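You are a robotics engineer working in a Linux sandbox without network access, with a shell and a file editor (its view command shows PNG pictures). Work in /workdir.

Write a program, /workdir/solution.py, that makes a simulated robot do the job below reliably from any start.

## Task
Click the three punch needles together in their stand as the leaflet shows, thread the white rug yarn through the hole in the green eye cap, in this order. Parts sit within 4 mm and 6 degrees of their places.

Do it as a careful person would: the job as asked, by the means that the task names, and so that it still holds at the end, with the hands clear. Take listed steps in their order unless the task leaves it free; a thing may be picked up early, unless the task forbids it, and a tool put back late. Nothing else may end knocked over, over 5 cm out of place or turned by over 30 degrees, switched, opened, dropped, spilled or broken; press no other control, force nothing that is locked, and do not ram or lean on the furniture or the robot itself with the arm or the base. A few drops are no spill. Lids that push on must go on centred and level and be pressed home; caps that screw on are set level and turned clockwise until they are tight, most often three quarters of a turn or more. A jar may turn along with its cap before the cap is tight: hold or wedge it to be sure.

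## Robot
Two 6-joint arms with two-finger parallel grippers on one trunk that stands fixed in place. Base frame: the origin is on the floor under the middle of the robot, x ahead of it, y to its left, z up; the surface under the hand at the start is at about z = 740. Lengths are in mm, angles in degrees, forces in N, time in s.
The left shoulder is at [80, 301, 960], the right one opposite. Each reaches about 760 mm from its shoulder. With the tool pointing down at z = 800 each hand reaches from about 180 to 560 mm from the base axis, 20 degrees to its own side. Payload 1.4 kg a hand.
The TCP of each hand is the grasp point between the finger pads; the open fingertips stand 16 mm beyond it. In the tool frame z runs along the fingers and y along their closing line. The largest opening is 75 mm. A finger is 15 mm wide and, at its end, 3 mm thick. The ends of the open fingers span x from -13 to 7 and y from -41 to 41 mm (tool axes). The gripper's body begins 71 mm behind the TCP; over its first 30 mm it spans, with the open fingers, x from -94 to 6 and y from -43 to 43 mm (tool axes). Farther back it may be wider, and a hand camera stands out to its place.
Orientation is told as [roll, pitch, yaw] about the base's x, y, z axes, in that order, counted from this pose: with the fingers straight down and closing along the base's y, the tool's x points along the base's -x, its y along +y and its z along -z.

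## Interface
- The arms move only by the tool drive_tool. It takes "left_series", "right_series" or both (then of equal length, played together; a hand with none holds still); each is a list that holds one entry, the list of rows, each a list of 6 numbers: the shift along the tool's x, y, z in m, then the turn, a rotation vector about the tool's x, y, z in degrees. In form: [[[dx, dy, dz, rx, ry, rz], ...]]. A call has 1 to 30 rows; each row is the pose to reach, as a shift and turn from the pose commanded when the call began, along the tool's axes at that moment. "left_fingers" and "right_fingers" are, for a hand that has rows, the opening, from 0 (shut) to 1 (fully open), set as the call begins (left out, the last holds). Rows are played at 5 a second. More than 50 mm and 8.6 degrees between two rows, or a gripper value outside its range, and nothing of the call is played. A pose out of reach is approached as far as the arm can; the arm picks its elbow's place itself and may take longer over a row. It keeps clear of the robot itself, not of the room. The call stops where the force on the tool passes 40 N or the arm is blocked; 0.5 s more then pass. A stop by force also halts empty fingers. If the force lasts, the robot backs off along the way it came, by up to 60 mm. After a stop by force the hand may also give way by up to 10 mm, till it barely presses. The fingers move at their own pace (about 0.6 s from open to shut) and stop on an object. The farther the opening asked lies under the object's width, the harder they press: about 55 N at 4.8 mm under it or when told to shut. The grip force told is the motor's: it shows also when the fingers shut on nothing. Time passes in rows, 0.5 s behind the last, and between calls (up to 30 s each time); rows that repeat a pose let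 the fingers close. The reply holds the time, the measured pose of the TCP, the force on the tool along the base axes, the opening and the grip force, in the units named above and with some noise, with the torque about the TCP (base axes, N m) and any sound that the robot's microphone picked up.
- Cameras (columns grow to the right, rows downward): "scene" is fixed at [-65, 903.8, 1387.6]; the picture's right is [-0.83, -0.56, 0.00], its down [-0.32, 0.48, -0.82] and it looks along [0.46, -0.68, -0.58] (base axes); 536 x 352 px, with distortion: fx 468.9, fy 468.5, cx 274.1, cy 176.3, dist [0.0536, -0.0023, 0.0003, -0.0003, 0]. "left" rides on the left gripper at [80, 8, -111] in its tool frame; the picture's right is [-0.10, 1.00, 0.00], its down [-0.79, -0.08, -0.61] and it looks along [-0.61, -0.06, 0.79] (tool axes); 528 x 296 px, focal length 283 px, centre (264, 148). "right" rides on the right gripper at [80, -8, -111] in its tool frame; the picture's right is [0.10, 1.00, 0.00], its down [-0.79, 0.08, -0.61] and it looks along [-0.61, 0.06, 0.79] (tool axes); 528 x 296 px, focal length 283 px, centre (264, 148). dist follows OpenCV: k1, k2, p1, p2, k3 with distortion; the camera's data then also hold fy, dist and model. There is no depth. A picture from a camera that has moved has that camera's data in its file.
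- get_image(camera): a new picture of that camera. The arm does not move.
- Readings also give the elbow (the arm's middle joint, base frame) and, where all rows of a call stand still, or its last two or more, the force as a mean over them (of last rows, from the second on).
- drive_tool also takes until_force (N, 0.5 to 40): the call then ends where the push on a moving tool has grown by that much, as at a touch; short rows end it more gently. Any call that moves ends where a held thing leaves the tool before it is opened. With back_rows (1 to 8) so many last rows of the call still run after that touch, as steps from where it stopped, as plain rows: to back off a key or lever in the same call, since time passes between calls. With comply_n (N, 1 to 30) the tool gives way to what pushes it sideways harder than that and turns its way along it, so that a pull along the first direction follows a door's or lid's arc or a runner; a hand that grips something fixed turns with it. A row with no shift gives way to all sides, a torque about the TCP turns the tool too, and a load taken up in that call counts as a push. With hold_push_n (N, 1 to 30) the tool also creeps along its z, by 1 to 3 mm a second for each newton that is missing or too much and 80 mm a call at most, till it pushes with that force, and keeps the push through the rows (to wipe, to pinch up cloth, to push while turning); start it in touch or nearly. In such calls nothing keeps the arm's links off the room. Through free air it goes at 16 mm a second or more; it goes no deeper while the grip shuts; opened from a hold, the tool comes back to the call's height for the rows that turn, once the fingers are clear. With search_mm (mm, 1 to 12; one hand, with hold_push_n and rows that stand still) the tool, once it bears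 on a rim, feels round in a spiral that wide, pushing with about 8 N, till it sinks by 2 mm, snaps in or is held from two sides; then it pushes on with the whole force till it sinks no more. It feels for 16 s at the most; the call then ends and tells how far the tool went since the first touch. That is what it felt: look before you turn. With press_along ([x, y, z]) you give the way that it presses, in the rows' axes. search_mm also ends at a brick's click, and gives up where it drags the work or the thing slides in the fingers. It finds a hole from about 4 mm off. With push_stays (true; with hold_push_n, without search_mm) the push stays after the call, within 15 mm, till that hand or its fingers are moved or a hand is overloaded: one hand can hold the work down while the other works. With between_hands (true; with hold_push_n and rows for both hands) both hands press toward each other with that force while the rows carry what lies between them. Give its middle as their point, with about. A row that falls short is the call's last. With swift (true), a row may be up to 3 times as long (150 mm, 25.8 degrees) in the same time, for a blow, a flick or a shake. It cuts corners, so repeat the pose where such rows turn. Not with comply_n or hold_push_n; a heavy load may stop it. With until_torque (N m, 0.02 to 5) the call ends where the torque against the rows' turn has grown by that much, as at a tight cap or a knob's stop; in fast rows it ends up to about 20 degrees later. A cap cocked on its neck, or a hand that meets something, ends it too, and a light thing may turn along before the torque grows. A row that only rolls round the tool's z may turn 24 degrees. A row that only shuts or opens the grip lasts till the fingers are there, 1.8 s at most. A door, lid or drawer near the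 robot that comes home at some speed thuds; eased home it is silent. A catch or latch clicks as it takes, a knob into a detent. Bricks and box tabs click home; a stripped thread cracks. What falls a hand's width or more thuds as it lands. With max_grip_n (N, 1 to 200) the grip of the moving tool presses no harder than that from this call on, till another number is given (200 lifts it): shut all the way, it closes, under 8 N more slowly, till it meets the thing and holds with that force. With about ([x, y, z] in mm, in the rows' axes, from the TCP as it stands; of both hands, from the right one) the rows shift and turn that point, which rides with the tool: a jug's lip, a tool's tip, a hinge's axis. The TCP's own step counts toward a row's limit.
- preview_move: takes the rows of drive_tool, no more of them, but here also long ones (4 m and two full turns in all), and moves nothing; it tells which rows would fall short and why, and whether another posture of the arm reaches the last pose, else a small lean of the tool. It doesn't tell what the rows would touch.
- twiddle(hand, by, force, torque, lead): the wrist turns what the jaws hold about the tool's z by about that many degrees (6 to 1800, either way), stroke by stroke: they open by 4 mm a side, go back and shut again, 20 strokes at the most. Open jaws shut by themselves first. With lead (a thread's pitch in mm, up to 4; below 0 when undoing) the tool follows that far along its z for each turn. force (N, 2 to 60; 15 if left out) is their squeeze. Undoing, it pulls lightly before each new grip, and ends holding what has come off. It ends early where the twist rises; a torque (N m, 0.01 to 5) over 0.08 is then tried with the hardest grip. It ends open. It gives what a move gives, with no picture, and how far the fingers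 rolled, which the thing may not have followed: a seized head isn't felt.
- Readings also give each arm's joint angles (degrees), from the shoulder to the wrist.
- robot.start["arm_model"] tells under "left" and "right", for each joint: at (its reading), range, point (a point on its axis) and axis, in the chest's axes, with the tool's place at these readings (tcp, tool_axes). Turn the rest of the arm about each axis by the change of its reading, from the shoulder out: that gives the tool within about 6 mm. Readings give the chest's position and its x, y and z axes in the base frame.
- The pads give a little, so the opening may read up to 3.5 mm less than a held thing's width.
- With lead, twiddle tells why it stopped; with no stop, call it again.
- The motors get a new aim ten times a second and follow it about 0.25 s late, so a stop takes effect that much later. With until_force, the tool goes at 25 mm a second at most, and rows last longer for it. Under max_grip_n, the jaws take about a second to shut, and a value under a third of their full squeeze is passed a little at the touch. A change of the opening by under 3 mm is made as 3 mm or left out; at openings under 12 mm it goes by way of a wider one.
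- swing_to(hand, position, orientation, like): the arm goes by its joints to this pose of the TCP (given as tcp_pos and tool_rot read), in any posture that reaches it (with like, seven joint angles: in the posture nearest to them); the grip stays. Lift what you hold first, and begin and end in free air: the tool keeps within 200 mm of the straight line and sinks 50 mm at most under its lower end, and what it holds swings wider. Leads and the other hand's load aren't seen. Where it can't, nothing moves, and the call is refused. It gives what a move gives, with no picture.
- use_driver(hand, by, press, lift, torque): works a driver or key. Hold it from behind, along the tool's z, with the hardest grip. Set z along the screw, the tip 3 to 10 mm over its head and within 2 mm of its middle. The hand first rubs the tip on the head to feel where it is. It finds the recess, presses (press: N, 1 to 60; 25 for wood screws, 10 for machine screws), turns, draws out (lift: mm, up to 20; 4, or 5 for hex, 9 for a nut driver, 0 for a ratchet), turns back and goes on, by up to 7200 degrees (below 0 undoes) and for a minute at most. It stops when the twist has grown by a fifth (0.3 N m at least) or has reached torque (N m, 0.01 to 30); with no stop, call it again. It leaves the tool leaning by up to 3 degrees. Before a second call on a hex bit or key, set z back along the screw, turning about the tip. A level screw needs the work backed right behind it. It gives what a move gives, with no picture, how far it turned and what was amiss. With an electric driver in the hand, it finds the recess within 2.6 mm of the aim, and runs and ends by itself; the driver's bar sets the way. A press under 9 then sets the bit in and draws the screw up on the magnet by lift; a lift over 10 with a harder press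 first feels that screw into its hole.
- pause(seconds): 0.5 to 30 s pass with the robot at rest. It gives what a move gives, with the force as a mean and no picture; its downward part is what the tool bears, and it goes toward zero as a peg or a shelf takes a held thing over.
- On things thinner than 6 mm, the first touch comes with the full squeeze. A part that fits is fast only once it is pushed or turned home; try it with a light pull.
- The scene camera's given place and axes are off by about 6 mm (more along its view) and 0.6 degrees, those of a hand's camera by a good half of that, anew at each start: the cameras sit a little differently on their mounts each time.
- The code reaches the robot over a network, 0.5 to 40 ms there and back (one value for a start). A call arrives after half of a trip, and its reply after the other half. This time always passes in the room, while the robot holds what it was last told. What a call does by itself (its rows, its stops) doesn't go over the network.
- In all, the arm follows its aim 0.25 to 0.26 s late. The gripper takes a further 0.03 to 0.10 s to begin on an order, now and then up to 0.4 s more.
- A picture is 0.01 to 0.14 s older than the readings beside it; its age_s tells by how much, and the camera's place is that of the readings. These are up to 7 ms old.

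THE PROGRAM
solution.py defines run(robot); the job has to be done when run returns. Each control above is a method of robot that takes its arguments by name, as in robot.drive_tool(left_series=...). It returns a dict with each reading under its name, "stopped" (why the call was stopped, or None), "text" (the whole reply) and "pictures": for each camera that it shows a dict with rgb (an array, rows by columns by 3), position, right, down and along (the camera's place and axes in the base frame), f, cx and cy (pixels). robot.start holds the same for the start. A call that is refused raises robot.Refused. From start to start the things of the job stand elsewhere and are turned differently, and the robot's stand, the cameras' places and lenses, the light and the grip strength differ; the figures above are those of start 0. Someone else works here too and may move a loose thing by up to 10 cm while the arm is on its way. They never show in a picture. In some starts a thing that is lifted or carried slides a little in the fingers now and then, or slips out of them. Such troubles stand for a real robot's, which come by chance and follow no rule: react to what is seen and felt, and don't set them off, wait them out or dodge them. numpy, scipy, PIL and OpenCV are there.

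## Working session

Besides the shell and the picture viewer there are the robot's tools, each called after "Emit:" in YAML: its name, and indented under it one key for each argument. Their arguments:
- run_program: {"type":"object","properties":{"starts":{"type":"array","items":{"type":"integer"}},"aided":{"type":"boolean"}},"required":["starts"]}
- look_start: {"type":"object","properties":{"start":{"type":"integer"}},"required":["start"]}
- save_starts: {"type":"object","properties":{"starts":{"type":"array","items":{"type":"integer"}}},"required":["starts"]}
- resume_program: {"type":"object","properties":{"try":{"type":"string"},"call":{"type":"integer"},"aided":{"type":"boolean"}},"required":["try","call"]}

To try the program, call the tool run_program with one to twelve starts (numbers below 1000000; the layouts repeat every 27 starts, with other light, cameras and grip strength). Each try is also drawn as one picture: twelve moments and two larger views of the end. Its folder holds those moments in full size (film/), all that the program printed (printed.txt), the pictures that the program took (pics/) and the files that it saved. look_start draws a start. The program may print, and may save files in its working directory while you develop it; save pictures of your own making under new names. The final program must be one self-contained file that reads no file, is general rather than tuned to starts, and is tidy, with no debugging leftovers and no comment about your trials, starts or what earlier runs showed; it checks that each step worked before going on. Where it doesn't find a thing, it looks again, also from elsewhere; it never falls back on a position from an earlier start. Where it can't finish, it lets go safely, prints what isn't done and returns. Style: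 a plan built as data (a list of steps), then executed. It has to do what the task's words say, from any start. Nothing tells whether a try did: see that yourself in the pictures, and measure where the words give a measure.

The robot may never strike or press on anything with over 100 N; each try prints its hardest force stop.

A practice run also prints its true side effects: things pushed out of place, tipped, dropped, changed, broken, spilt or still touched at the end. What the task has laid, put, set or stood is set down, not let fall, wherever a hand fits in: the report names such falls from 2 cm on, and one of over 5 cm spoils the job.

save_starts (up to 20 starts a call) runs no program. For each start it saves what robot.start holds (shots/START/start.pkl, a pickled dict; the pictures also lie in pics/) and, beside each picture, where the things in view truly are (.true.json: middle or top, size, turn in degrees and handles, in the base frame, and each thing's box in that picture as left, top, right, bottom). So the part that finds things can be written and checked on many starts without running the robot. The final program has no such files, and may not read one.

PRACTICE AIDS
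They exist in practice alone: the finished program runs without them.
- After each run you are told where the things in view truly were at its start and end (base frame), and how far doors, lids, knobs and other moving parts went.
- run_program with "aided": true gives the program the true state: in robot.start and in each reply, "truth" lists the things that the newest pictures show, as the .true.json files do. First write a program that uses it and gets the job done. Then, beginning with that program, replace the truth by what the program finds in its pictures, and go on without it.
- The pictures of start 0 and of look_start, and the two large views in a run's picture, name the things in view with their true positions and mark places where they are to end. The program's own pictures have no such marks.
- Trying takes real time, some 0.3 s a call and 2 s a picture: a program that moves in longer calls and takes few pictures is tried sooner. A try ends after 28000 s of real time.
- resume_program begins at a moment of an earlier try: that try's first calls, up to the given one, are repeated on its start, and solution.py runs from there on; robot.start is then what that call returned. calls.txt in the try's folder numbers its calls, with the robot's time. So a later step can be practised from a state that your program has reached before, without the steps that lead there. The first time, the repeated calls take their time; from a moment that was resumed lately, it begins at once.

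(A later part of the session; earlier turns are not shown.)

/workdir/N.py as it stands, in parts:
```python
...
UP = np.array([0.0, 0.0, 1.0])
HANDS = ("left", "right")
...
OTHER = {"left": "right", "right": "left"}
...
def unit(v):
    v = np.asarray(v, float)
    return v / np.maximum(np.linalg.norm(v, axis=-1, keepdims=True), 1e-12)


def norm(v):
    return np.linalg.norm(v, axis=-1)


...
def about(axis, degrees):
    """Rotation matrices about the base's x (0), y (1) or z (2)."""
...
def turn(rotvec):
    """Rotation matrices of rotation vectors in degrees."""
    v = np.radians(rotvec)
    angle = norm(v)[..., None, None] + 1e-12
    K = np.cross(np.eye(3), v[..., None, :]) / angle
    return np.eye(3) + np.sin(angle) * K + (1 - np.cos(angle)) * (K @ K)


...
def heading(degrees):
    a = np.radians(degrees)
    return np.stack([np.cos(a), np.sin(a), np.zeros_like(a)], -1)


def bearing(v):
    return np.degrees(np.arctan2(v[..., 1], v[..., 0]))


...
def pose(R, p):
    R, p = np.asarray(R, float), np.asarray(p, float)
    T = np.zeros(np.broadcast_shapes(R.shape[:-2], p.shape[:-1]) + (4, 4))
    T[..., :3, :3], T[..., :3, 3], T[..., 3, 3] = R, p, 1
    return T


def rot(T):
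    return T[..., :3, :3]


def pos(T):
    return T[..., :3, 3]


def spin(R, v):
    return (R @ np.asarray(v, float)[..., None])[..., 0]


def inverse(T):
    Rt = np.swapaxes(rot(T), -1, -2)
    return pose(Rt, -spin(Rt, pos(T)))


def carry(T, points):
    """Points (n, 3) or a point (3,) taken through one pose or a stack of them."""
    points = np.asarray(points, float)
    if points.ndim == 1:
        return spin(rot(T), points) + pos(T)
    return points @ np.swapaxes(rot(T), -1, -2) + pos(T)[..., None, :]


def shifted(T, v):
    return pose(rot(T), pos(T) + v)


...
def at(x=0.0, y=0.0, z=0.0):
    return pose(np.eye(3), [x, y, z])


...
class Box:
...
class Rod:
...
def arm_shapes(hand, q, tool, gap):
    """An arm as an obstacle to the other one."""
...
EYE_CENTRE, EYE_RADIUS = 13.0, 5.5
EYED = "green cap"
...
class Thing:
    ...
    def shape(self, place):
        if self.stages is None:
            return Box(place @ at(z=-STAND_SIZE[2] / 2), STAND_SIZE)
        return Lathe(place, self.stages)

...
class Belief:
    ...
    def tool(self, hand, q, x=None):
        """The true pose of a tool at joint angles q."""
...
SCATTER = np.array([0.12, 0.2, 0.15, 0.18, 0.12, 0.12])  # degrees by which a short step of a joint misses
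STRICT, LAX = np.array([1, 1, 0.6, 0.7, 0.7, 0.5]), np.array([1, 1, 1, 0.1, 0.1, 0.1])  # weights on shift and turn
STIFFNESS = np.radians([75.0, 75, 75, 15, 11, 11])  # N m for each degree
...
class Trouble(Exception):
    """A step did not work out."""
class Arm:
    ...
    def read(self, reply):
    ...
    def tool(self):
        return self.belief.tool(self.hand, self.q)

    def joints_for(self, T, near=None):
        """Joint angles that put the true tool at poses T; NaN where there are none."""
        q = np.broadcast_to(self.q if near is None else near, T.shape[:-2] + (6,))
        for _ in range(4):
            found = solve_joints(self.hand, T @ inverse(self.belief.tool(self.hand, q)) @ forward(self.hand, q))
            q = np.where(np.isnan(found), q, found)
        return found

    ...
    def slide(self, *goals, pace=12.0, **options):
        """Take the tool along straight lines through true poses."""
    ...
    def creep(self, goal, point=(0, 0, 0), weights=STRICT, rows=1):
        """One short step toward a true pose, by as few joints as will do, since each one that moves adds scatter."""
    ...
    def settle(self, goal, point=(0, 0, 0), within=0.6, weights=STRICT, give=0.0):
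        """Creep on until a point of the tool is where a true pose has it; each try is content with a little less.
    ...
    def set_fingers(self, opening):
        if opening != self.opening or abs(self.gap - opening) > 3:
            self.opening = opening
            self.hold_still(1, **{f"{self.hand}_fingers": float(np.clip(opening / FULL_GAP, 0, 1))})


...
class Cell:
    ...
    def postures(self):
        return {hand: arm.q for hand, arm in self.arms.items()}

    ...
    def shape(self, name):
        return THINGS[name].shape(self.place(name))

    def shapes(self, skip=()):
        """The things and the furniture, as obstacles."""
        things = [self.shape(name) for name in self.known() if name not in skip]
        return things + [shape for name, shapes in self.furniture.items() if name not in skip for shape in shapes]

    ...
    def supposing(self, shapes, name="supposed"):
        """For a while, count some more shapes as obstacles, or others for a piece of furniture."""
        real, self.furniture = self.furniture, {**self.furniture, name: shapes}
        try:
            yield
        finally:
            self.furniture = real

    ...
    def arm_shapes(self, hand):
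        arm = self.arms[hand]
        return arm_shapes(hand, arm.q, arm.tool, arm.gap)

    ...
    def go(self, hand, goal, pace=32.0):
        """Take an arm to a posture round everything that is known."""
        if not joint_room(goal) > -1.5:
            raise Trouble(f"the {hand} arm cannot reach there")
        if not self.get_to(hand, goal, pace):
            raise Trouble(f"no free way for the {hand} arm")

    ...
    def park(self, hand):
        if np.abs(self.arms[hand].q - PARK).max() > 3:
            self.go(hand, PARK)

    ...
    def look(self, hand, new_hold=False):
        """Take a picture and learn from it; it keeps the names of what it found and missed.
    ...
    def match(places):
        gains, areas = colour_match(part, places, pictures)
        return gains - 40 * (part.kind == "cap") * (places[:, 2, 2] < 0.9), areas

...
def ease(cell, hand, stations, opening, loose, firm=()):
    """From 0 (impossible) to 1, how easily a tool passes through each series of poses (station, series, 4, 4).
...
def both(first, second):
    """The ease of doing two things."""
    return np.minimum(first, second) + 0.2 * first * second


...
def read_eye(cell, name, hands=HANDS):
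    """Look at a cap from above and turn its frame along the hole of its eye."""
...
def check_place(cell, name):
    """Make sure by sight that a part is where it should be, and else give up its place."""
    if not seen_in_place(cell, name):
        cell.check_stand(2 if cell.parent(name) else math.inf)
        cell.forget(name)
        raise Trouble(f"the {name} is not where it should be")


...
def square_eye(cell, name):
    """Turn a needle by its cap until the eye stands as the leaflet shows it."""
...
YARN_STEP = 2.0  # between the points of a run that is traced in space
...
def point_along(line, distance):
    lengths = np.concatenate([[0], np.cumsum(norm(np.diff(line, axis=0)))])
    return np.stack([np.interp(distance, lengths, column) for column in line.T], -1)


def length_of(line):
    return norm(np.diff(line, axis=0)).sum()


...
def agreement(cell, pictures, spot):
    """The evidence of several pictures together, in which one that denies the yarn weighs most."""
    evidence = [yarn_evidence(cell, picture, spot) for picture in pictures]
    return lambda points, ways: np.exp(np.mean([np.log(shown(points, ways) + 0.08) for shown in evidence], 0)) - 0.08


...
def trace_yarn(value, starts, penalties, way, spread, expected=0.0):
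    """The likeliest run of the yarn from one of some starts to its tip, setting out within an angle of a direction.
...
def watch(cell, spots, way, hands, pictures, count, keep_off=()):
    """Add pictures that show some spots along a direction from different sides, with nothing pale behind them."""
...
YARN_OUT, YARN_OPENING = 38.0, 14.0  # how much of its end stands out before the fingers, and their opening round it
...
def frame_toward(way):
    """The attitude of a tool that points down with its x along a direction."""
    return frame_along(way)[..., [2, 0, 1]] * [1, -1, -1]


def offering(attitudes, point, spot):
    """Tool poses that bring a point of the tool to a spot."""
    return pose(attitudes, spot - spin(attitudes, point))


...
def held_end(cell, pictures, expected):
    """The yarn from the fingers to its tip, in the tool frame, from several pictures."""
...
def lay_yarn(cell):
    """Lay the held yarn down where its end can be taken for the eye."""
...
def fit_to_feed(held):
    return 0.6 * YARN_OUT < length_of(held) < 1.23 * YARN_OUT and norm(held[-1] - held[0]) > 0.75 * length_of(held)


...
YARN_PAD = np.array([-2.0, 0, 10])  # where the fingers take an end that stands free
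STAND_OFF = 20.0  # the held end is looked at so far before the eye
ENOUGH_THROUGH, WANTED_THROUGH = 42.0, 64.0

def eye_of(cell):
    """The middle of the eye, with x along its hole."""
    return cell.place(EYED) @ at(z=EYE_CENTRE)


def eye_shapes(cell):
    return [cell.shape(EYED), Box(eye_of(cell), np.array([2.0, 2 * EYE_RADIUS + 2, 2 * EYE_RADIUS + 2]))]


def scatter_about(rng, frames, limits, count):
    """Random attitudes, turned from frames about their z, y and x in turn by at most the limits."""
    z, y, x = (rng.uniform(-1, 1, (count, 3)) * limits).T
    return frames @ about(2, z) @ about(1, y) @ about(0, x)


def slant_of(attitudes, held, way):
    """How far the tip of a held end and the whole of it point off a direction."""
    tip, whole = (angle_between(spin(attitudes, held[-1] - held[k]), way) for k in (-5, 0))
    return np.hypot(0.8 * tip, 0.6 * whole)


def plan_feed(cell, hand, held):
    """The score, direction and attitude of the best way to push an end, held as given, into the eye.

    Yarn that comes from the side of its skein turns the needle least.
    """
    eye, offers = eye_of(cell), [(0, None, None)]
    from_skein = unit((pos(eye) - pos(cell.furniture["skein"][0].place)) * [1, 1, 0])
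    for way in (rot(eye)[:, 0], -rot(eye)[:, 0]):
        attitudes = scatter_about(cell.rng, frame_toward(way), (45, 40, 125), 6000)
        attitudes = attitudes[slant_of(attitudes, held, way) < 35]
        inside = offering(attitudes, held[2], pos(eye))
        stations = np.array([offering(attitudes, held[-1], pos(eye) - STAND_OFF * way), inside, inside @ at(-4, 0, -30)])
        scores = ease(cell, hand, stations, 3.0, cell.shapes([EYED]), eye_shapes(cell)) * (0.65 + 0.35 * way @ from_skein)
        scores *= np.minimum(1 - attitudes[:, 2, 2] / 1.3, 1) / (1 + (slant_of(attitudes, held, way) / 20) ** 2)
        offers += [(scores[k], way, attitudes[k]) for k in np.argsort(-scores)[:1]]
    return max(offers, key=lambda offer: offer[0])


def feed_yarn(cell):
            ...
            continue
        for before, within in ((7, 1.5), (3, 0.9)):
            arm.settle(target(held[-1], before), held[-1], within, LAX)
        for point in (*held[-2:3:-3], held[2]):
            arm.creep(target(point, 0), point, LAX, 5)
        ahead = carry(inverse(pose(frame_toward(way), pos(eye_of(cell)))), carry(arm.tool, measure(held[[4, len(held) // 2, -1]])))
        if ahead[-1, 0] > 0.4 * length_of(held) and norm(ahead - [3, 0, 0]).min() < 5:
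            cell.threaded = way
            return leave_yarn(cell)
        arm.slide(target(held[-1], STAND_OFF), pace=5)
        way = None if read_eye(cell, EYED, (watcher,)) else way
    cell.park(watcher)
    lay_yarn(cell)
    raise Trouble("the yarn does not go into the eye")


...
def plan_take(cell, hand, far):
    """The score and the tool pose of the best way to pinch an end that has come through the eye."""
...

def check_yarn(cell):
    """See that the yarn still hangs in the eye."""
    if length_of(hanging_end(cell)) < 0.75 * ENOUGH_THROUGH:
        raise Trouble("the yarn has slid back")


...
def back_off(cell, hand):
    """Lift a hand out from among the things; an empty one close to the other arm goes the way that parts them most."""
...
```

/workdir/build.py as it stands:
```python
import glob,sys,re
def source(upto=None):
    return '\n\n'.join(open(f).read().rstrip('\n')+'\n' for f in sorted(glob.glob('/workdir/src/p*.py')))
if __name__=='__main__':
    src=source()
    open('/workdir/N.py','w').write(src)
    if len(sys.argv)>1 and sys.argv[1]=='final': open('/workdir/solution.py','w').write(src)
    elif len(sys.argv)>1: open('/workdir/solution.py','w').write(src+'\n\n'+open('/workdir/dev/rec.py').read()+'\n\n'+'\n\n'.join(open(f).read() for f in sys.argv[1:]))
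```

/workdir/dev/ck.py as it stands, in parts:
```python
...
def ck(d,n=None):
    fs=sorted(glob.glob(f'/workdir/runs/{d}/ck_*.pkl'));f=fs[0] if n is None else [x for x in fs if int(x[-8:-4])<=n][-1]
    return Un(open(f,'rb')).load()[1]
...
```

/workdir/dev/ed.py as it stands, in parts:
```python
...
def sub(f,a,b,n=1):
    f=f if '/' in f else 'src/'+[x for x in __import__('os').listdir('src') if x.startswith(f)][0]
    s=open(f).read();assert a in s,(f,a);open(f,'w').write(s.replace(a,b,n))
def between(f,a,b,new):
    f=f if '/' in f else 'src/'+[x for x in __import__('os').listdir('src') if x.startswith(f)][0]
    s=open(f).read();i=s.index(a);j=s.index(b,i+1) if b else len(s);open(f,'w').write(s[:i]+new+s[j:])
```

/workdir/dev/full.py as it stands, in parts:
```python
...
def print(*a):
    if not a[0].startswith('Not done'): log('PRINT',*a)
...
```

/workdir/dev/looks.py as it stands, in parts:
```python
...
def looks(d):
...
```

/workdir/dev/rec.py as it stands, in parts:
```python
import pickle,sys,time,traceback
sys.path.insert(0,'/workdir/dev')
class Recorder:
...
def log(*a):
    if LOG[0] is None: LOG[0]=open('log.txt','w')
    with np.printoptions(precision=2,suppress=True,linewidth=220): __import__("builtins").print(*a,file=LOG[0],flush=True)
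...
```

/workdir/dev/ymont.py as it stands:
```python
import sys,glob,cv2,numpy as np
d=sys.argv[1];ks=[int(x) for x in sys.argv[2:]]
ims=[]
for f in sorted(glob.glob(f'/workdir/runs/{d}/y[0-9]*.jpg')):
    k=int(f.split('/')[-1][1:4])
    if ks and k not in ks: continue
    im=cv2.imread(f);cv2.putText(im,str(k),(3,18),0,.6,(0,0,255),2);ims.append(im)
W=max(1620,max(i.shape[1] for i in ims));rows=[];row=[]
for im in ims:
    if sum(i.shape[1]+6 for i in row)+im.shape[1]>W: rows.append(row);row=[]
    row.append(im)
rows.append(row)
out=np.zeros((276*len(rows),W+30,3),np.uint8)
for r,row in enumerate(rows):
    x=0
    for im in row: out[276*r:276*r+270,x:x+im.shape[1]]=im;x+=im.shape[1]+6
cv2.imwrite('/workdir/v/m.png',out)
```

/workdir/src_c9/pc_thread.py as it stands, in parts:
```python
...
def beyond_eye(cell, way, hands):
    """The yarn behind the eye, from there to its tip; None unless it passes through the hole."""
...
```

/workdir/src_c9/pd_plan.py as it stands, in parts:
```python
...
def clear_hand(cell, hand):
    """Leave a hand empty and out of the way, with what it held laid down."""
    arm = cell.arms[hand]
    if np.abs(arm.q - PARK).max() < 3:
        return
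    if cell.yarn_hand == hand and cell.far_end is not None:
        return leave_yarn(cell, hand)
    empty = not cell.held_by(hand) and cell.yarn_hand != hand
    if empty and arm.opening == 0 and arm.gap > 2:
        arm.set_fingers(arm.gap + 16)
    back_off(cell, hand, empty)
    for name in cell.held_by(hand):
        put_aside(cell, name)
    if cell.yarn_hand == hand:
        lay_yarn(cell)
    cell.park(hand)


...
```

```bash
cd /workdir; cat > dev/t_hand.py <<'E'
from hlib import *
import re,ast
def cases(run='038'):
    for d in sorted(glob.glob(f'/workdir/runs/{run}_start*')):
        d=d.split('/')[-1]
        if not os.path.exists(f'/workdir/runs/{d}/log.txt'): continue
        L=open(f'/workdir/runs/{d}/log.txt').read().split('\n');want={};infeed=False
        for l in L:
            if l.startswith('>'): infeed=l.startswith('>feed_yarn');call=int(re.search(r'call (\d+)',l)[1])
            if m:=re.match(r' *held (\d+) \d+mm (\[\[.*?\]\])',l): last=(int(m[1]),np.array(ast.literal_eval(m[2])))
            if m:=re.match(r' *feed (\w+) \S+ \(\'(\w+)',l): hand,way=m[1],m[2]
            if infeed and '>leave_yarn' in l: want[last[0]-1]=(call,hand,way,last[1])
        if not want: continue
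        for k,n,c0,p,T in looks(d):
            if k in want:
                call,hand,way,pts=want[k];c=ck(d,call);c.belief=c0.belief
                for h,a in c.arms.items(): a.belief=c.belief;a.motor=p.postures[h].copy();a.slack=np.zeros(6);a.gap=0 if h==hand else 75
                c.held=point_along(pts,np.arange(0,length_of(pts),2));c.yarn_hand=hand;c.threaded=rot(eye_of(c))[:,0]*(1 if way=='out' else -1)
                yield d,k,c
if __name__=='__main__':
  C=list(cases());pickle.dump(C,open('/workdir/v/hand.pkl','wb'))
  for d,k,c in C:
    arm=c.arms[c.yarn_hand];line=carry(arm.tool,c.held);far=line[norm(line-pos(eye_of(c))).argmin():]
    back=arm.tool@at(-3,0,-27);sh=c.arm_shapes(c.yarn_hand)+arm_shapes(c.yarn_hand,arm.joints_for(back),back,8)
    t=time.time()
    with c.supposing(sh): s,tool=plan_take(c,OTHER[c.yarn_hand],far)
    free=[round(plan_take(c,h,far)[0],2) for h in HANDS]
    print(d,k,c.yarn_hand,'way',round(bearing(c.threaded)),'z',spin(frame_toward(c.threaded).T,arm.tool[:3,2]).round(2),'len',len(far)*2,'hand-over',round(s,2),spin(frame_toward(c.threaded).T,tool[:3,2]).round(2),'free',free,round(time.time()-t,1))
E
export OMP_NUM_THREADS=1 OPENBLAS_NUM_THREADS=1; python3 build.py; cd dev; timeout 550 python3 t_hand.py
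```

```text
038_start28 215 right way 172 z [0.   1.   0.06] len 34 hand-over 1.0 [-0.75  0.16  0.64] free [np.float64(1.0), np.float64(0.92)] 0.9
038_start29 233 right way 179 z [-0.02  1.   -0.  ] len 32 hand-over 1.0 [-0.63 -0.27  0.73] free [np.float64(0.99), np.float64(0.97)] 0.8
038_start37 260 right way 162 z [0.04 0.4  0.91] len 28 hand-over 0.15 [-0.84  0.04  0.53] free [np.float64(0.02), np.float64(0.13)] 0.7
038_start40 261 right way 162 z [-0.11  0.95  0.29] len 34 hand-over 0.99 [-0.68 -0.61  0.4 ] free [np.float64(1.0), np.float64(0.87)] 0.8
038_start43 284 right way 96 z [0.28 0.94 0.2 ] len 32 hand-over 1.0 [-0.52  0.39  0.76] free [np.float64(0.98), np.float64(1.0)] 0.8
038_start45 233 right way 91 z [0.31 0.95 0.09] len 32 hand-over 0.85 [-0.52  0.75  0.41] free [np.float64(0.94), np.float64(0.28)] 0.8
038_start46 206 right way 89 z [0.33 0.91 0.26] len 34 hand-over 1.0 [-0.68  0.41  0.61] free [np.float64(1.0), np.float64(1.0)] 0.9
038_start47 220 left way -163 z [-0.05 -0.88  0.48] len 34 hand-over 0.3 [-0.68  0.71  0.19] free [np.float64(1.0), np.float64(0.21)] 0.7
038_start51 245 right way 92 z [0.   0.99 0.14] len 24 hand-over 0.0 [-0.8  -0.25  0.54] free [np.float64(0.01), np.float64(0.0)] 0.7
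038_start51 324 left way 92 z [0.42 0.82 0.39] len 34 hand-over 0.0 [-0.34 -0.68  0.65] free [np.float64(0.99), np.float64(1.0)] 0.9
```

```bash
cd /workdir; python3 dev/ymont.py 038_start28 220 226 229 262
```

```text
(no output)
```

View /workdir/v/m.png

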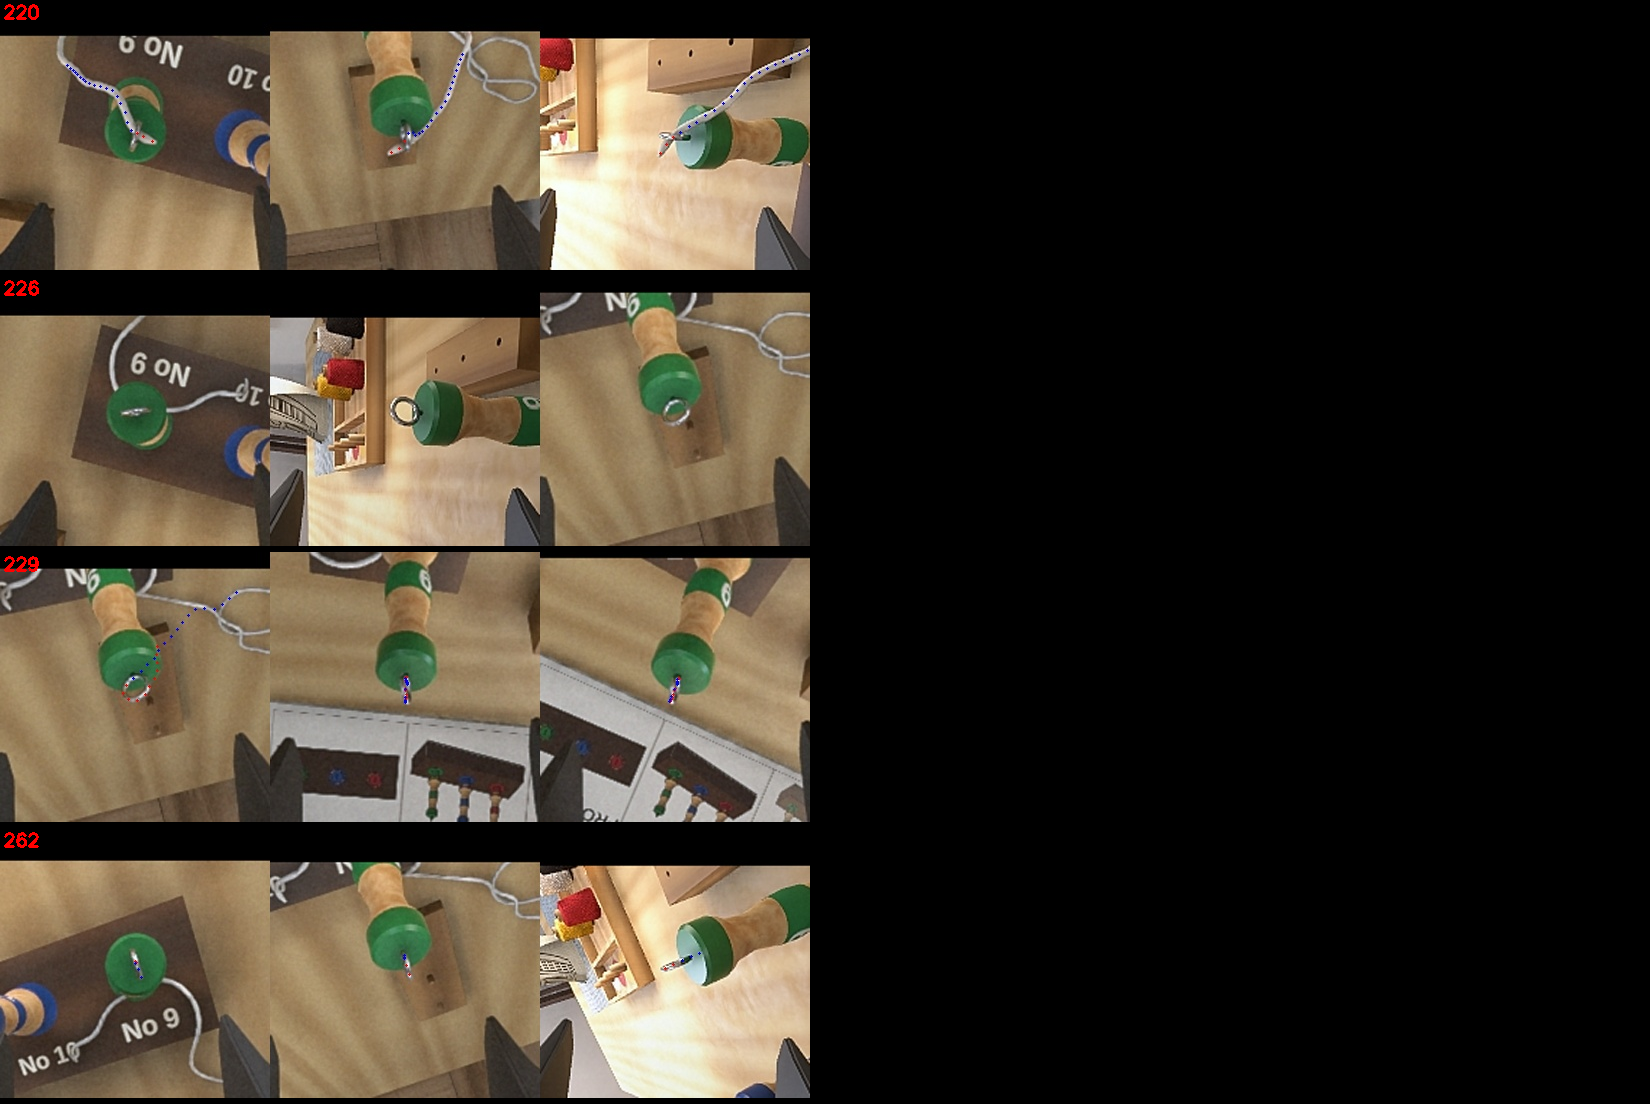

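```bash
cd /workdir; cat > /tmp/e.py <<'E'
import sys
sys.path.insert(0,'/workdir/dev')
from ed import *
sub('pc','''ENOUGH_THROUGH, WANTED_THROUGH = 42.0, 64.0''','''RETREAT = at(-3, 0, -27)  # the way in which opened fingers leave the yarn
ENOUGH_THROUGH, WANTED_THROUGH = 54.0, 115.0  # a shorter end may be pulled back by the weight of the rest''')
sub('pc','''def eye_shapes(cell):
    return [cell.shape(EYED), Box(eye_of(cell), np.array([2.0, 2 * EYE_RADIUS + 2, 2 * EYE_RADIUS + 2]))]''',
'''def eye_shapes(cell, thickness=2.0):
    return [cell.shape(EYED), Box(eye_of(cell), np.array([thickness, 2 * EYE_RADIUS + 2, 2 * EYE_RADIUS + 2]))]''')
between('pc','def plan_feed(','def check_yarn(','''def beyond_eye(cell, tool, held):
    """The part of a held end that has passed the eye."""
    line = carry(tool, held)
    return line[norm(line - pos(eye_of(cell))).argmin():]


def plan_take(cell, hand, far, count=4000):
    """The score and the tool pose of the best way to pinch an end that has come through the eye."""
    spots, rng = cell.rng.integers(3, min(len(far) - 1, 18), count), cell.rng
    along = unit(far[spots + 1] - far[spots - 2])
    attitudes = scatter_about(rng, scatter_about(rng, frame_toward(along), (0, 0, 100), count), (30, 65, 0), count)
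    tools = offering(attitudes @ about(2, rng.choice([0, 180], count)), YARN_PAD, far[spots])
    stations = np.array([tools @ at(z=-30), tools, shifted(tools, 15 * unit(far[4] - far[0]))])
    scores = ease(cell, hand, stations, YARN_OPENING, cell.shapes([EYED, "yarn end"]), eye_shapes(cell, 6.0))
    scores *= np.minimum(1, (len(far) - 1 - spots) * YARN_STEP / 9) * (1 - np.abs(np.sum(attitudes[..., 1] * along, -1)))
    return scores.max(), tools[scores.argmax()]


def plan_hand_over(cell, feeder, tool, held, count=4000):
    """The same while the feeding hand still holds the yarn."""
    places = (tool, tool @ RETREAT)
    with cell.supposing([shape for T in places for shape in arm_shapes(feeder, cell.arms[feeder].joints_for(T), T, 8)]):
        return plan_take(cell, OTHER[feeder], beyond_eye(cell, tool, held), count)


def plan_feed(cell, hand, held):
    """The score, direction and attitude of the best way to push an end, held as given, into the eye.

    Yarn that comes from the side of its skein turns the needle least, and the other hand should have room to take it.
    """
    eye, offers = eye_of(cell), [(0, None, None)]
    from_skein = unit((pos(eye) - pos(cell.furniture["skein"][0].place)) * [1, 1, 0])
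    for way in (rot(eye)[:, 0], -rot(eye)[:, 0]):
        attitudes = scatter_about(cell.rng, frame_toward(way), (45, 40, 125), 6000)
        attitudes = attitudes[slant_of(attitudes, held, way) < 35]
        inside = offering(attitudes, held[2], pos(eye))
        stations = np.array([offering(attitudes, held[-1], pos(eye) - STAND_OFF * way), inside, inside @ RETREAT])
        scores = ease(cell, hand, stations, 3.0, cell.shapes([EYED]), eye_shapes(cell)) * (0.65 + 0.35 * way @ from_skein)
        scores *= np.minimum(1 - attitudes[:, 2, 2] / 1.3, 1) / (1 + (slant_of(attitudes, held, way) / 20) ** 2)
        for side in (-1, 1):
            for k in np.argsort(-scores * (side * attitudes[..., 2] @ np.cross(UP, way) > 0))[:1]:
                if 0.5 * max(offer[0] for offer in offers) < scores[k]:
                    taking = plan_hand_over(cell, hand, inside[k], held, 1500)[0]
                    offers.append((scores[k] * min(0.55 + 1.5 * taking, 1), way, attitudes[k]))
    return max(offers, key=lambda offer: offer[0])


def feed_yarn(cell):
    """Push the held end into the eye as far as the fingers can go."""
    if cell.threaded is not None:
        return
    hand = cell.yarn_hand
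    arm, watcher, way, attitude, length = cell.arms[hand], OTHER[hand], None, None, length_of(cell.held)

    def target(point, before):
        return offering(attitude, point, pos(eye_of(cell)) - before * way)

    def measure(spots):
        inside = target(cell.held[2], 0)
        keep_off, pictures = arm_shapes(hand, arm.joints_for(inside), inside, 0), [cell.look(hand)]
        for count in (2, 1, 1):
            pictures = watch(cell, carry(arm.tool, spots), way, (watcher,), pictures, count, keep_off)
            if abs(length_of(seen := held_end(cell, pictures, length)) - length) < 7:
                break
        return seen

    for attempt in range(5):
        if way is None or slant_of(attitude, cell.held, way) > 35:
            _, way, attitude = plan_feed(cell, hand, cell.held)
            if way is None:
                break
            cell.park(watcher)
            cell.go(hand, arm.joints_for(shifted(target(cell.held[-1], STAND_OFF), 15 * UP)), 20.0)
        cell.look(hand)
        arm.slide(target(cell.held[-1], STAND_OFF))
        held = measure(cell.held[[2, len(cell.held) // 2, -1]])
        if not fit_to_feed(held):
            if attempt >= 2:
                break
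            way = None
            continue
        cell.held = held
        if slant_of(attitude, held, way) > 35:
            continue
        arm.slide(target(held[-1], 7), pace=4)
        arm.settle(target(held[-1], 3), held[-1], 1.0, LAX)
        planned, attitude = attitude, rot(arm.tool)
        arm.creep(target(held[-3], 0), held[-3], LAX, 5)
        arm.slide(target(held[len(held) // 2], 0), target(held[3], 0), pace=3)
        seen = measure(held[[4, len(held) // 2, -1]])
        ahead = carry(inverse(pose(frame_toward(way), pos(eye_of(cell)))), carry(arm.tool, seen))
        if ahead[-1, 0] > 0.4 * length_of(held) and norm(ahead - [3, 0, 0]).min() < 5:
            cell.threaded, cell.held = way, seen
            return
        arm.slide(target(held[-1], STAND_OFF), pace=5)
        way, attitude = None if read_eye(cell, EYED, (watcher,)) else way, planned
    cell.park(watcher)
    lay_yarn(cell)
    raise Trouble("the yarn does not go into the eye")


def leave_yarn(cell, hand):
    """Let go of the yarn near the eye and back away from it."""
    arm = cell.arms[hand]
    arm.set_fingers(8)
    if cell.yarn_hand == hand:
        cell.yarn_hand = None
    arm.slide(arm.tool @ RETREAT, pace=5)
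    back_off(cell, hand)
    cell.park(hand)


def through_eye(cell, pictures):
    """The runs of yarn from the eye to its tip and toward its skein; None unless it passes through the hole."""
    eye = pos(eye_of(cell)) - 1.5 * UP
    value = agreement(cell, pictures, eye)
    starts = 1.5 * np.array([node for node in itertools.product(range(-2, 3), repeat=3) if np.dot(node, node) < 6])
    first = trace_yarn(value, eye + starts, 0.03 * norm(starts) ** 2, cell.threaded, 90)
    if len(first) < 6:
        return None
    runs = [first, trace_yarn(value, first[:1], np.zeros(1), first[0] - first[3], 30)]
    if len(runs[1]) < 6 or norm(runs[0][4] - runs[1][4]) < 13 or norm((runs[0][4] + runs[1][4]) / 2 - eye) > 5:
        return None
    runs.sort(key=lambda run: -unit(run[4] - run[0]) @ cell.threaded - 0.8 * (length_of(run) < 50))
    return runs if length_of(runs[1]) > 44 else None


def hanging_end(cell):
    """The end of the yarn behind the eye, once no hand holds it; the arms keep off both runs from then on."""
    way, pictures = cell.threaded, []
    for across in (way, np.cross(UP, way), way):
        pictures += watch(cell, pos(eye_of(cell)) + np.array([[-10], [10], [25]]) * way, across, HANDS, [], 3)
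        if runs := through_eye(cell, pictures[-3:]) or len(pictures) > 3 and through_eye(cell, pictures):
            for name, run in zip(("yarn end", "yarn"), runs):
                cell.furniture[name] = [Rod(start, end, 2) for start, end in zip(run[3::4], [*run[7::4], run[-1]])]
            return runs[0]
    if not any(EYED in picture.found for picture in pictures):
        check_place(cell, EYED)
    cell.threaded = None
    cell.furniture.update({"yarn end": [], "yarn": []})
    raise Trouble("the yarn is not in the eye")


def plan_pull(cell, hand, wanted):
    """The end pose of the best way for a pinching hand to draw the yarn on by a length, along the hole if it can."""
    count, rng, tool, eye = 2500, cell.rng, cell.arms[hand].tool, pos(eye_of(cell))
    aside, slope, share = rng.uniform(-70, 70, count), rng.uniform(-0.8, 0.2, count), rng.uniform(0.2, 1, count)
    pad, bend = carry(tool, YARN_PAD), rng.normal(size=(count, 3)) * 20
    ends = eye + (norm(pad - eye) + share * wanted)[:, None] * unit(heading(bearing(cell.threaded) + aside) + slope[:, None] * UP)
    stations = [offering(turn(f * bend) @ rot(tool), YARN_PAD, pad + f * (ends - pad)) for f in (0.2, 0.45, 0.7, 1)]
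    scores = ease(cell, hand, np.array([*stations, stations[-1] @ RETREAT]), 6.0,
                  cell.shapes([EYED, "yarn", "yarn end"]), eye_shapes(cell))
    scores *= share**2 / (1 + (aside / 40) ** 2 + (slope + 0.3) ** 2 + (norm(bend) / 100) ** 2)
    if not scores.any():
        raise Trouble("there is no room to draw the yarn on")
    return stations[-1][scores.argmax()]


def take_end(cell, hand, tool):
    """Pinch the end behind the eye with a hand at a pose."""
    arm, grasp = cell.arms[hand], inverse(eye_of(cell)) @ tool
    arm.set_fingers(YARN_OPENING)
    cell.go(hand, arm.joints_for(tool @ at(z=-30)))
    for short in (10, 0):
        cell.look(hand)
        arm.slide(eye_of(cell) @ grasp @ at(z=-short), pace=5)
    arm.settle(eye_of(cell) @ grasp, YARN_PAD, 1.2, LAX)
    arm.set_fingers(0)
    cell.yarn_hand = hand


def pull_end(cell, hand, far):
    cell.arms[hand].slide(plan_pull(cell, hand, WANTED_THROUGH - length_of(far)), pace=5)
    leave_yarn(cell, hand)


def hand_over(cell):
    """Have the other hand take the end and draw it on before the feeding hand lets go, if there is room for both."""
    feeder = cell.yarn_hand
    tool = cell.arms[feeder].tool
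    far = beyond_eye(cell, tool, cell.held)
    score, taking = plan_hand_over(cell, feeder, tool, cell.held)
    if score > 0.08:
        take_end(cell, OTHER[feeder], taking)
    leave_yarn(cell, feeder)
    if cell.yarn_hand:
        pull_end(cell, cell.yarn_hand, far)


def draw_yarn(cell):
    """Take the end behind the eye and draw it on until it hangs there by itself."""
    if cell.yarn_hand:
        hand_over(cell)
    for _ in range(4):
        far = hanging_end(cell)
        if length_of(far) > ENOUGH_THROUGH:
            return
        (score, tool), hand = max(((plan_take(cell, hand, far), hand) for hand in HANDS), key=lambda offer: offer[0][0])
        if score <= 0:
            square_eye(cell, EYED)
            continue
        cell.park(OTHER[hand])
        take_end(cell, hand, tool)
        pull_end(cell, hand, far)
    raise Trouble("the yarn cannot be drawn far enough through the eye")


''')
sub('pd','return leave_yarn(cell)','return leave_yarn(cell, hand)')
sub('p6','np.array([1, 1, 1, 0.1, 0.1, 0.1])','np.array([1, 1, 1, 0.18, 0.18, 0.18])')
E
python3 /tmp/e.py; cat dev/ed.py; grep -n "LAX" src/*; cat src/p8_survey*
```

```text
import os; os.chdir("/workdir")
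def sub(f,a,b,n=1):
    f=f if '/' in f else 'src/'+[x for x in __import__('os').listdir('src') if x.startswith(f)][0]
    s=open(f).read();assert a in s,(f,a);open(f,'w').write(s.replace(a,b,n))
def between(f,a,b,new):
    f=f if '/' in f else 'src/'+[x for x in __import__('os').listdir('src') if x.startswith(f)][0]
    s=open(f).read();i=s.index(a);j=s.index(b,i+1) if b else len(s);open(f,'w').write(s[:i]+new+s[j:])
src/p6_arm.py:6:STRICT, LAX = np.array([1, 1, 0.6, 0.7, 0.7, 0.5]), np.array([1, 1, 1, 0.18, 0.18, 0.18])  # weights on shift and turn
src/pc_thread.py:285:        arm.settle(target(held[-1], 3), held[-1], 1.0, LAX)
src/pc_thread.py:287:        arm.creep(target(held[-3], 0), held[-3], LAX, 5)
src/pc_thread.py:366:    arm.settle(eye_of(cell) @ grasp, YARN_PAD, 1.2, LAX)
# ---------------------------------------------------------------- surveying the table

WORK_AREA = np.array(list(itertools.product(np.arange(230.0, 800, 30), np.arange(-430.0, 700, 30), [TABLE])))


def view_worth(cameras, points, gap, boxes):
    """How well each camera pose would show each point past some boxes and fingers with a gap, from 0 to 1."""
    local = carry(inverse(cameras), points)
    across, down = (np.moveaxis(local[..., :2] / np.maximum(local[..., 2:], 1), -1, 0))
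    clear = (np.abs(across) < 0.88) & (down > -0.48) & (down < np.minimum(np.abs(np.abs(across) - gap / 290) - 0.18, 0.3))
    for box in boxes:
        clear &= ~box.hides(pos(cameras), points)
    steep = (pos(cameras)[:, None, 2] - points[:, 2]) / norm(local)
    return clear * np.clip(380 / norm(local), 0, 1) ** 2 * np.clip(2.2 * steep - 0.9, 0, 1)


def sweep(cell, points, wants, count, distances=(280, 400), hands=HANDS, together=False, boxes=()):
    """Take pictures from the postures that best show the wanted points, bit by bit or all together."""
    options = [cell.viewpoints(hand, points, distances, (0, 45), 8000, cell.shapes()) for hand in hands]
    owner = np.repeat(hands, [len(q) for q, _ in options])
    q, cameras = (np.concatenate(part) for part in zip(*options))
    gap, chosen = max(cell.arms[hand].gap for hand in hands), []
    worth = np.vstack([view_worth(some, points, gap, boxes) for some in np.array_split(cameras, 20)], dtype=np.float32)
    if together:
        worth *= np.mean(worth > 0, 1, keepdims=True) ** 6
    for _ in range(min(count, len(q))):
        apart = [np.minimum(1, 0.3 + norm(q[:, 3:] - q[k, 3:]) / 90) * (norm(pos(cameras) - pos(cameras[k])) > 60)
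                 for k in chosen]
        chosen.append(np.argmax(worth @ wants * np.min(apart + [np.ones(len(q))], 0)))
        wants *= 1 - 0.6 * worth[chosen[-1]]
    pictures = []
    for hand in sorted(set(owner[chosen]), key=lambda hand: -norm(cell.arms[hand].q - PARK)):
        cell.park(OTHER[hand])
        own = [k for k in chosen if owner[k] == hand]
        while own:
            own.sort(key=lambda k: -norm(q[k] - cell.arms[hand].q))
            cell.go(str(hand), q[own.pop()])
            pictures.append(cell.look(str(hand)))
    return pictures


def searches(cell, near):
    """Ever more pictures: round a place, if there is one, then behind what stands about, then of the whole table."""
    boxes = [cell.shape("stand"), *cell.furniture["point block"], *cell.furniture["skein"]]
    spots = plan_points(TABLE + 4)[::6, ::6].reshape(-1, 3)
    gaps = np.min([box.distance(spots) for box in boxes], 0)
    nooks = spots[(gaps > 4) & (gaps < 34)]
    areas = [(nooks[nooks[:, 0] > np.median(nooks[:, 0])], 7), (WORK_AREA, 12), (nooks, 10), (WORK_AREA, 12)]
    if near is not None and (around := (norm((spots - near)[:, :2]) < 135) & (gaps > 4)).any():
        areas.insert(0, (spots[around], 5))
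    pictures = []
    for points, count in areas:
        for arm in cell.arms.values():
            arm.set_fingers(0)
        pictures = pictures[-12:] + sweep(cell, points, np.ones(len(points)), count, (220, 380), boxes=boxes)
        yield pictures


def fit_mount(pictures, guess, doubt):
    """Where a camera sits on its gripper, from the outline of the fingers; the guess is good to about doubt."""
    told = [picture.place for picture in pictures]
    for picture in pictures:
        picture.place, picture.screens = np.eye(4), []
    seams = {round(picture.gap): finger_seam(picture.gap) for picture in pictures}

    def trace(place, span):
        return [Edges(picture, place, [seams[round(picture.gap)]], span) for picture in pictures]

    tool, _ = fit_outline(trace, inverse(guess), information(*[doubt] * 3, 0.4, 0.4, 0.4) * len(pictures) / 2,
                          np.geomspace(4.5 * doubt, 2, 6))
    for picture, place in zip(pictures, told):
        picture.place = place
    return inverse(tool)


def spot_stand(picture):
    """The stand's sighting in a picture that shows all three rings, however far off the camera's place is."""
    rings, eye, best = [], pos(picture.place), None
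    for colour in COLOURS:
        spots = [(picture.on_level(centre, STAND_TOP), area) for centre, area in picture.blobs(colour)]
        rings.append([spot for spot, area in spots if 300 < true_area(picture, spot, area) < 1500])
    for red, blue, green in itertools.product(*rings):
        if abs(norm(green - red) - 150) < 35 and norm((red + green) / 2 - blue) < 12:
            middle = eye + (blue - eye) * 150 / norm(green - red)
            guess = pose(about(2, bearing(green - red)), middle) @ at(y=-HOLES["blue"][1])
            place, (edges,) = fit_outline(lambda place, span: [STAND.trace(picture, place, span)], guess,
                                          information(10, 10, 15, 5, 5, 5), (6, 5, 3, 2))
            sighting = Sighting(edges, place)
            if sighting.hits > max(70, 0.6 * sighting.looked) and (best is None or sighting.hits > best.hits):
                best = sighting
    return best


def true_area(picture, spot, pixels):
    """The area square to the line of sight of so many pixels at a spot."""
    local = picture.local(spot)
    return pixels * local[2] ** 3 / norm(local) / picture.f[0] ** 2


def level(place, height):
    """The upright pose nearest to a place, at a height."""
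    return pose(about(2, bearing(rot(place)[:, 0])), [*pos(place)[:2], height])


def resting_poses(part):
    """The ways a part may stand, lie or lean on the table or hang on the point block."""
    tilts = {"point": (90, 76, 106), "handle": (93, 82, 103), "cap": (90, 135)}[part.kind]
    axes = [heading(h) * math.sin(math.radians(t)) + UP * math.cos(math.radians(t))
            for t in tilts for h in range(0, 360, 12 if part.kind != "cap" else 30)]
    poses = pose(frame_along(np.array(axes)), np.zeros(3))
    poses[:, 2, 3] = TABLE - part.lowest(poses)
    heights = [-part.stages[0, 0]] + [BLOCK_SIZE[2] + 7] * (part.kind == "point")
    return np.array([*(at(z=TABLE + height) for height in heights), *poses])


def colour_match(part, places, pictures):
    """For each place, the matching less the mismatching area of the part's colours, and the area in view."""
    gain, area, views = np.zeros(len(places)), np.zeros(len(places)), 1e-9
    for picture in pictures:
        weight = min(1, 350 / norm(picture.local(pos(places[0])))) ** 2
        views += weight
        for drum in part.drums:
            points, areas = drum.patches()
            points, areas = carry(places, points), areas @ np.swapaxes(rot(places), -1, -2)
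            facing = np.maximum(np.sum(areas * unit(pos(picture.place) - points), -1), 0) * weight
            facing *= picture.shows(points[0].mean(0))
            match = picture.sample(drum.colour, points) - (0.2 if drum.colour == "grey" else 0.4)
            gain += np.sum(facing * np.maximum(match, picture.sample("black", points) - 1.05), -1)
            area += facing.sum(-1)
    return gain / views, area / views


def likely_poses(part, picture, pixel, pictures, rng):
    """Gain, area and place of the resting pose behind a pixel that best explains the colours, and of its reverse."""
    def match(places):
        gains, areas = colour_match(part, places, pictures)
        return gains - 40 * (part.kind == "cap") * (places[:, 2, 2] < 0.9), areas

    def polished(place):
        for size in (1.4, 1, 0.6, 0.35):
            jitter = rng.normal(size=(30, 3)) * size * (np.arange(30) > 0)[:, None]
            trials = pose(about(2, 6 * jitter[:, 2]) @ rot(place), pos(place) + jitter * [2.5, 2.5, 0])
            gains, areas = match(trials)
            place = trials[gains.argmax()]
        return gains.max(), areas[gains.argmax()], place

    places = resting_poses(part)
    places[:, :3, 3] = picture.on_level(np.tile(pixel, (len(places), 1)), places[:, 2, 3])
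    results = [polished(places[k]) for k in np.argsort(-match(places)[0])[:1 if part.kind == "cap" else 3]]
    best = max(results, key=lambda result: result[0])
    pivot = at(*carry(best[2], part.middles()[0]))
    return [best] if best[2][2, 2] > 0.9 else [best, polished(rolled(pivot, 180) @ inverse(pivot) @ best[2])]


def on_work_area(cell, spot):
    """Whether a spot on the table is before the robot and not behind the leaflet."""
    hidden = [shape.distance(spot) < -3 for shape in cell.furniture.get("leaflet", [])[1:]]
    return norm(WORK_AREA - spot).min() < 70 and not any(hidden)


def spot_parts(cell, pictures, names):
    """Search the pictures for loose parts; gives the place of each that is found."""
    taken = [name for name in cell.known() if name not in names]
    shapes = [THINGS[name].shape(cell.place(name)) for name in taken] + cell.screens()
    found = {}
    for colour in {PARTS[name].colour for name in names}:
        own = [THINGS[name].shape(cell.place(name)) for name in taken if THINGS[name].colour in (colour, "")]
        blobs = [(area, picture, centre) for picture in pictures for centre, area in picture.blobs(colour)]
        tried, offers = [], []
        for area, picture, centre in sorted(blobs, key=lambda blob: -blob[0]):
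            spots = picture.on_level(np.tile(centre, (4, 1)), TABLE + np.array([9.0, 20, 34, 47]))
            if (not 90 < true_area(picture, spots[0], area) < 900 or norm(spots[0] - pos(picture.place)) > 750
                    or not on_work_area(cell, spots[0]) or any(norm(spots - spot).min() < 9 for spot in tried) or any(s.distance(spots).min() < 3 for s in own)):
                continue
            views = [[view for view in pictures if view.shows(spot, 6)
                      and not hidden_by(shapes, pos(view.place), spot[None])[0]] for spot in spots]
            around = np.array([(0, 0, 0), *(4 * heading(np.arange(0, 360, 60)))])
            support = [np.mean([view.sample(colour, spot + around).max() for view in seen] or [0])
                       for spot, seen in zip(spots, views)]
            if max(support) < 0.55:
                continue
            k = int(np.argmax(np.array(support) - [0, 0.05, 0.1, 0.1]))
            tried.append(spots[k])
            near = sorted(views[k], key=lambda view: norm(view.local(spots[k])))[:5]
            fits = [(*fit, part) for part in PARTS.values() if part.colour == colour
                    for fit in likely_poses(part, picture, centre, near, cell.rng)]
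            for gain, seen_area, guess, part in fits:
                if part.name in names and gain > max(0.75 * max(fit[0] for fit in fits), 0.12 * seen_area):
                    place, share = refine_part(part, guess, near, shapes)
                    offers.append((share + gain / seen_area, part.name, place, share))
        for _, name, place, share in sorted(offers, key=lambda offer: -offer[0]):
            apart = all(norm(pos(place) - pos(other)) > 10 for other in found.values())
            if name not in found and share > 0.45 and apart:
                found[name] = place
    return found


def refine_part(part, guess, pictures, shapes):
    """Fit a part's outline in several pictures; gives its place and the share of its outline that is seen."""
    place, traced = fit_outline(lambda place, span: [part.trace(view, place, span, shapes) for view in pictures],
                                guess, information(3, 3, 3, 5, 5, 1), (4, 3, 2))
    return place, sum(edges.hits(place) for edges in traced) / max(20, sum(edges.looked for edges in traced))


def lying(part, spots, bearings):
    """Poses in which a part rests flat on the table: a cap upright, the others on their sides."""
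    tilt, height = {"point": (90, 8), "handle": (92.5, 13), "cap": (0, 6.5)}[part.kind]
    return pose(about(2, bearings + 90) @ about(0, tilt), spots * [1, 1, 0] + (TABLE + height) * UP)


def resting(part, place, tolerance=3.0):
    """A place set onto the table where it nearly lies flat there, with the spread of its errors."""
    axis = rot(place)[:, 2]
    flat = lying(part, pos(place), bearing(axis))
    if angle_between(axis, rot(flat)[:, 2]) < (30 if part.kind == "cap" else 5) and abs(flat[2, 3] - place[2, 3]) < tolerance:
        return flat, (3, 3, 0.05, 0.05, 0.05, 0.01) if part.kind == "cap" else (3, 0.1, 3, 0.4, 4, 0.01)
    return pose(frame_along(axis), pos(place)), (3, 3, 3, 4, 4, 0.01)


def calibrate(cell, pictures):
    """Find the stand, the furniture and the parts in the survey's pictures, and with them the errors of the arms.

    The first round lets the arms' own motion tell where their cameras sit; the second begins from there.
    """
    belief = cell.belief
    own = {hand: [picture for picture in pictures if picture.camera == hand] for hand in HANDS}
    for hand in HANDS:
        belief.mounts[hand] = fit_mount(own[hand], cell.told_mounts[hand], 3.3)
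    belief.reset_arms(5.0)
    for picture in pictures:
        cell.situate(picture)
    views = [(picture, {"stand": sighting}) for picture in pictures if (sighting := spot_stand(picture))]
    if len({picture.camera for picture, _ in views}) < len(HANDS):
        raise Trouble("the stand is not in sight of both hands")
    stand = level(views[0][0].place @ views[0][1]["stand"].relative, STAND_TOP)
    belief.put("stand", stand, (60, 60, 0.2, 0.1, 0.1, 15))
    belief.absorb(views, 1.5, 6)
    for first in (True, False):
        for picture in pictures:
            cell.situate(picture)
        cell.furniture = {"leaflet": leaflet_shapes(spot_leaflet(pictures, cell.rng)[0])}
        for name, place in spot_parts(cell, pictures, list(PARTS)).items():
            belief.put(name, *resting(PARTS[name], place, 5))
        views = [(picture, cell.sightings(picture)[0]) for picture in pictures]
        for hand in () if first else HANDS:
            belief.mounts[hand] = fit_mount(own[hand], nudge(belief.error(hand, "flange")) @ belief.mounts[hand], 1.3)
        belief.reset_arms(5.0 * first)
        belief.put("stand", level(cell.place("stand"), STAND_TOP), (20, 20, 0.2, 0.1, 0.1, 5))
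        for name in set(cell.known()) & set(PARTS):
            belief.loosen(name, np.where(np.diag(belief.cov)[belief.slots[name]] > 4, 8, 0))
        belief.absorb(views, 1.2, 6)
    for picture in pictures:
        cell.situate(picture)
    cell.furniture = spot_furniture(cell, pictures)
    cell.yarn = spot_yarn(pictures, [cell.shape("stand")])
    spots = [pos(cell.place(name)) for name in cell.known()] + [pos(shapes[0].place) for shapes in cell.furniture.values()]
    mark_border(cell, [*spots, *carry(cell.furniture["point block"][0].place, BLOCK_SIZE * [[-0.5], [0.5]])])
    cell.span = np.minimum(np.min(spots, 0) + [25, 0, 0], pos(stand) - [110, 200, 0]), np.minimum(np.max(spots, 0), 620)
    return views


def take_survey(cell):
    """Pictures of the whole table, and by each hand of the stand, with open and with shut fingers."""
    for hand in HANDS:
        cell.park(hand)
        cell.arms[hand].set_fingers(0)
    x, y, _ = WORK_AREA.T
    pictures = sweep(cell, WORK_AREA, np.where((x < 760) & (y > -350) & (y < 660), 1, 0.3), 14)
    seen = [(sighting.hits, picture.place @ sighting.relative) for picture in pictures if (sighting := spot_stand(picture))]
    if not seen:
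        raise Trouble("the stand is not to be found")
    rings = STAND.middles()[::2, None] + 35 * heading(np.arange(0, 360, 60))
    rings = carry(max(seen, key=lambda pair: pair[0])[1], rings.reshape(-1, 3))
    for hand, opening in itertools.product(sorted(HANDS, key=lambda hand: hand != pictures[-1].camera), (0, FULL_GAP)):
        cell.arms[hand].set_fingers(opening)
        pictures += sweep(cell, rings, np.ones(len(rings)), 2, (260, 450), (hand,), together=True)
    return pictures


def survey(cell):
    """Learn where everything is."""
    calibrate(cell, take_survey(cell))


def find_stand(cell):
    """Find the stand anew by its rings, with what stands in it, if the latest pictures have missed it."""
    if not cell.stand_misses:
        return
    last = cell.place("stand")
    with cell.supposing([Box(last, STAND_SIZE + [200, 200, 230])]):
        points = carry(last, cell.rng.uniform(-1, 1, (150, 3)) * [190, 130, 0])
        pictures = sweep(cell, points, np.ones(len(points)), 5, (300, 480))
    plans = [in_plan(picture, np.dstack([picture.likeness(colour) for colour in COLOURS]), STAND_TOP) for picture in pictures]
    maps = sum(image * weight[..., None] for image, weight in plans) / (0.02 + sum(weight for _, weight in plans))[..., None]
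    ring = heading(np.arange(0, 360, 15))[:, :2]
    points = np.vstack([HOLES[colour] + radius * ring for colour in COLOURS for radius in (14, 23)])
    weights = np.repeat(np.kron(np.eye(3), [[1], [-0.6]]), len(ring), 0)
    place, _ = match_plan(maps, points, lambda yaw: weights, bearing(rot(last)[:, 0]) + np.arange(-45, 46, 3), cell.rng)
    cell.belief.put("stand", level(place, STAND_TOP), (3, 3, 0.2, 0.1, 0.1, 2))
    views = [(picture, cell.sightings(picture)[0]) for picture in pictures]
    if sum("stand" in found for _, found in views) < 2:
        cell.belief.put("stand", last, (3, 3, 0.2, 0.1, 0.1, 2))
        raise Trouble("the stand is not to be found")
    cell.belief.absorb(views, 1.0, 4)
    cell.stand_misses = 0


def note_parts(cell, pictures, name):
    """Look for a part in pictures, along with any of its colour whose place is not known."""
    names = [other for other in PARTS if other == name or other not in cell.known()]
    found = spot_parts(cell, pictures, names)
    for other, place in found.items():
        for mistaken in cell.known():
            if mistaken in PARTS and cell.parent(mistaken) is None and norm(pos(cell.place(mistaken)) - pos(place)) < 12:
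                cell.forget(mistaken)
        cell.belief.put(other, *resting(PARTS[other], place))
    if found:
        cell.belief.absorb([(picture, cell.sightings(picture, list(found))[0]) for picture in pictures], 1.0, 4)
        mark_border(cell, [pos(place) for place in found.values()])
    return name in found


def from_elsewhere(picture, target):
    """A rating of lines of sight that likes those far from the one of a picture."""
    return lambda sights: np.minimum(angle_between(sights, target - pos(picture.place)) / 35, 1) ** 2


def confirm_part(cell, name):
    """Make a loose part out afresh in two close pictures, or forget it."""
    target = pos(cell.place(name))
    pictures = [cell.view(target, (0, 40))]
    pictures.append(cell.view(target, (0, 50), (pictures[0].camera,), from_elsewhere(pictures[0], target)))
    if note_parts(cell, pictures, name) and norm(pos(cell.place(name)) - target) < 45:
        return True
    if name in cell.known():
        cell.forget(name)
    return False


def locate(cell, name):
    """Find a loose part: where it was, round there, or anywhere on the table."""
    if name in cell.known() and confirm_part(cell, name):
        return
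    for pictures in searches(cell, cell.last_seen.get(name)):
        if note_parts(cell, pictures, name) and confirm_part(cell, name):
            return
    raise Trouble(f"the {name} is not to be found")
```

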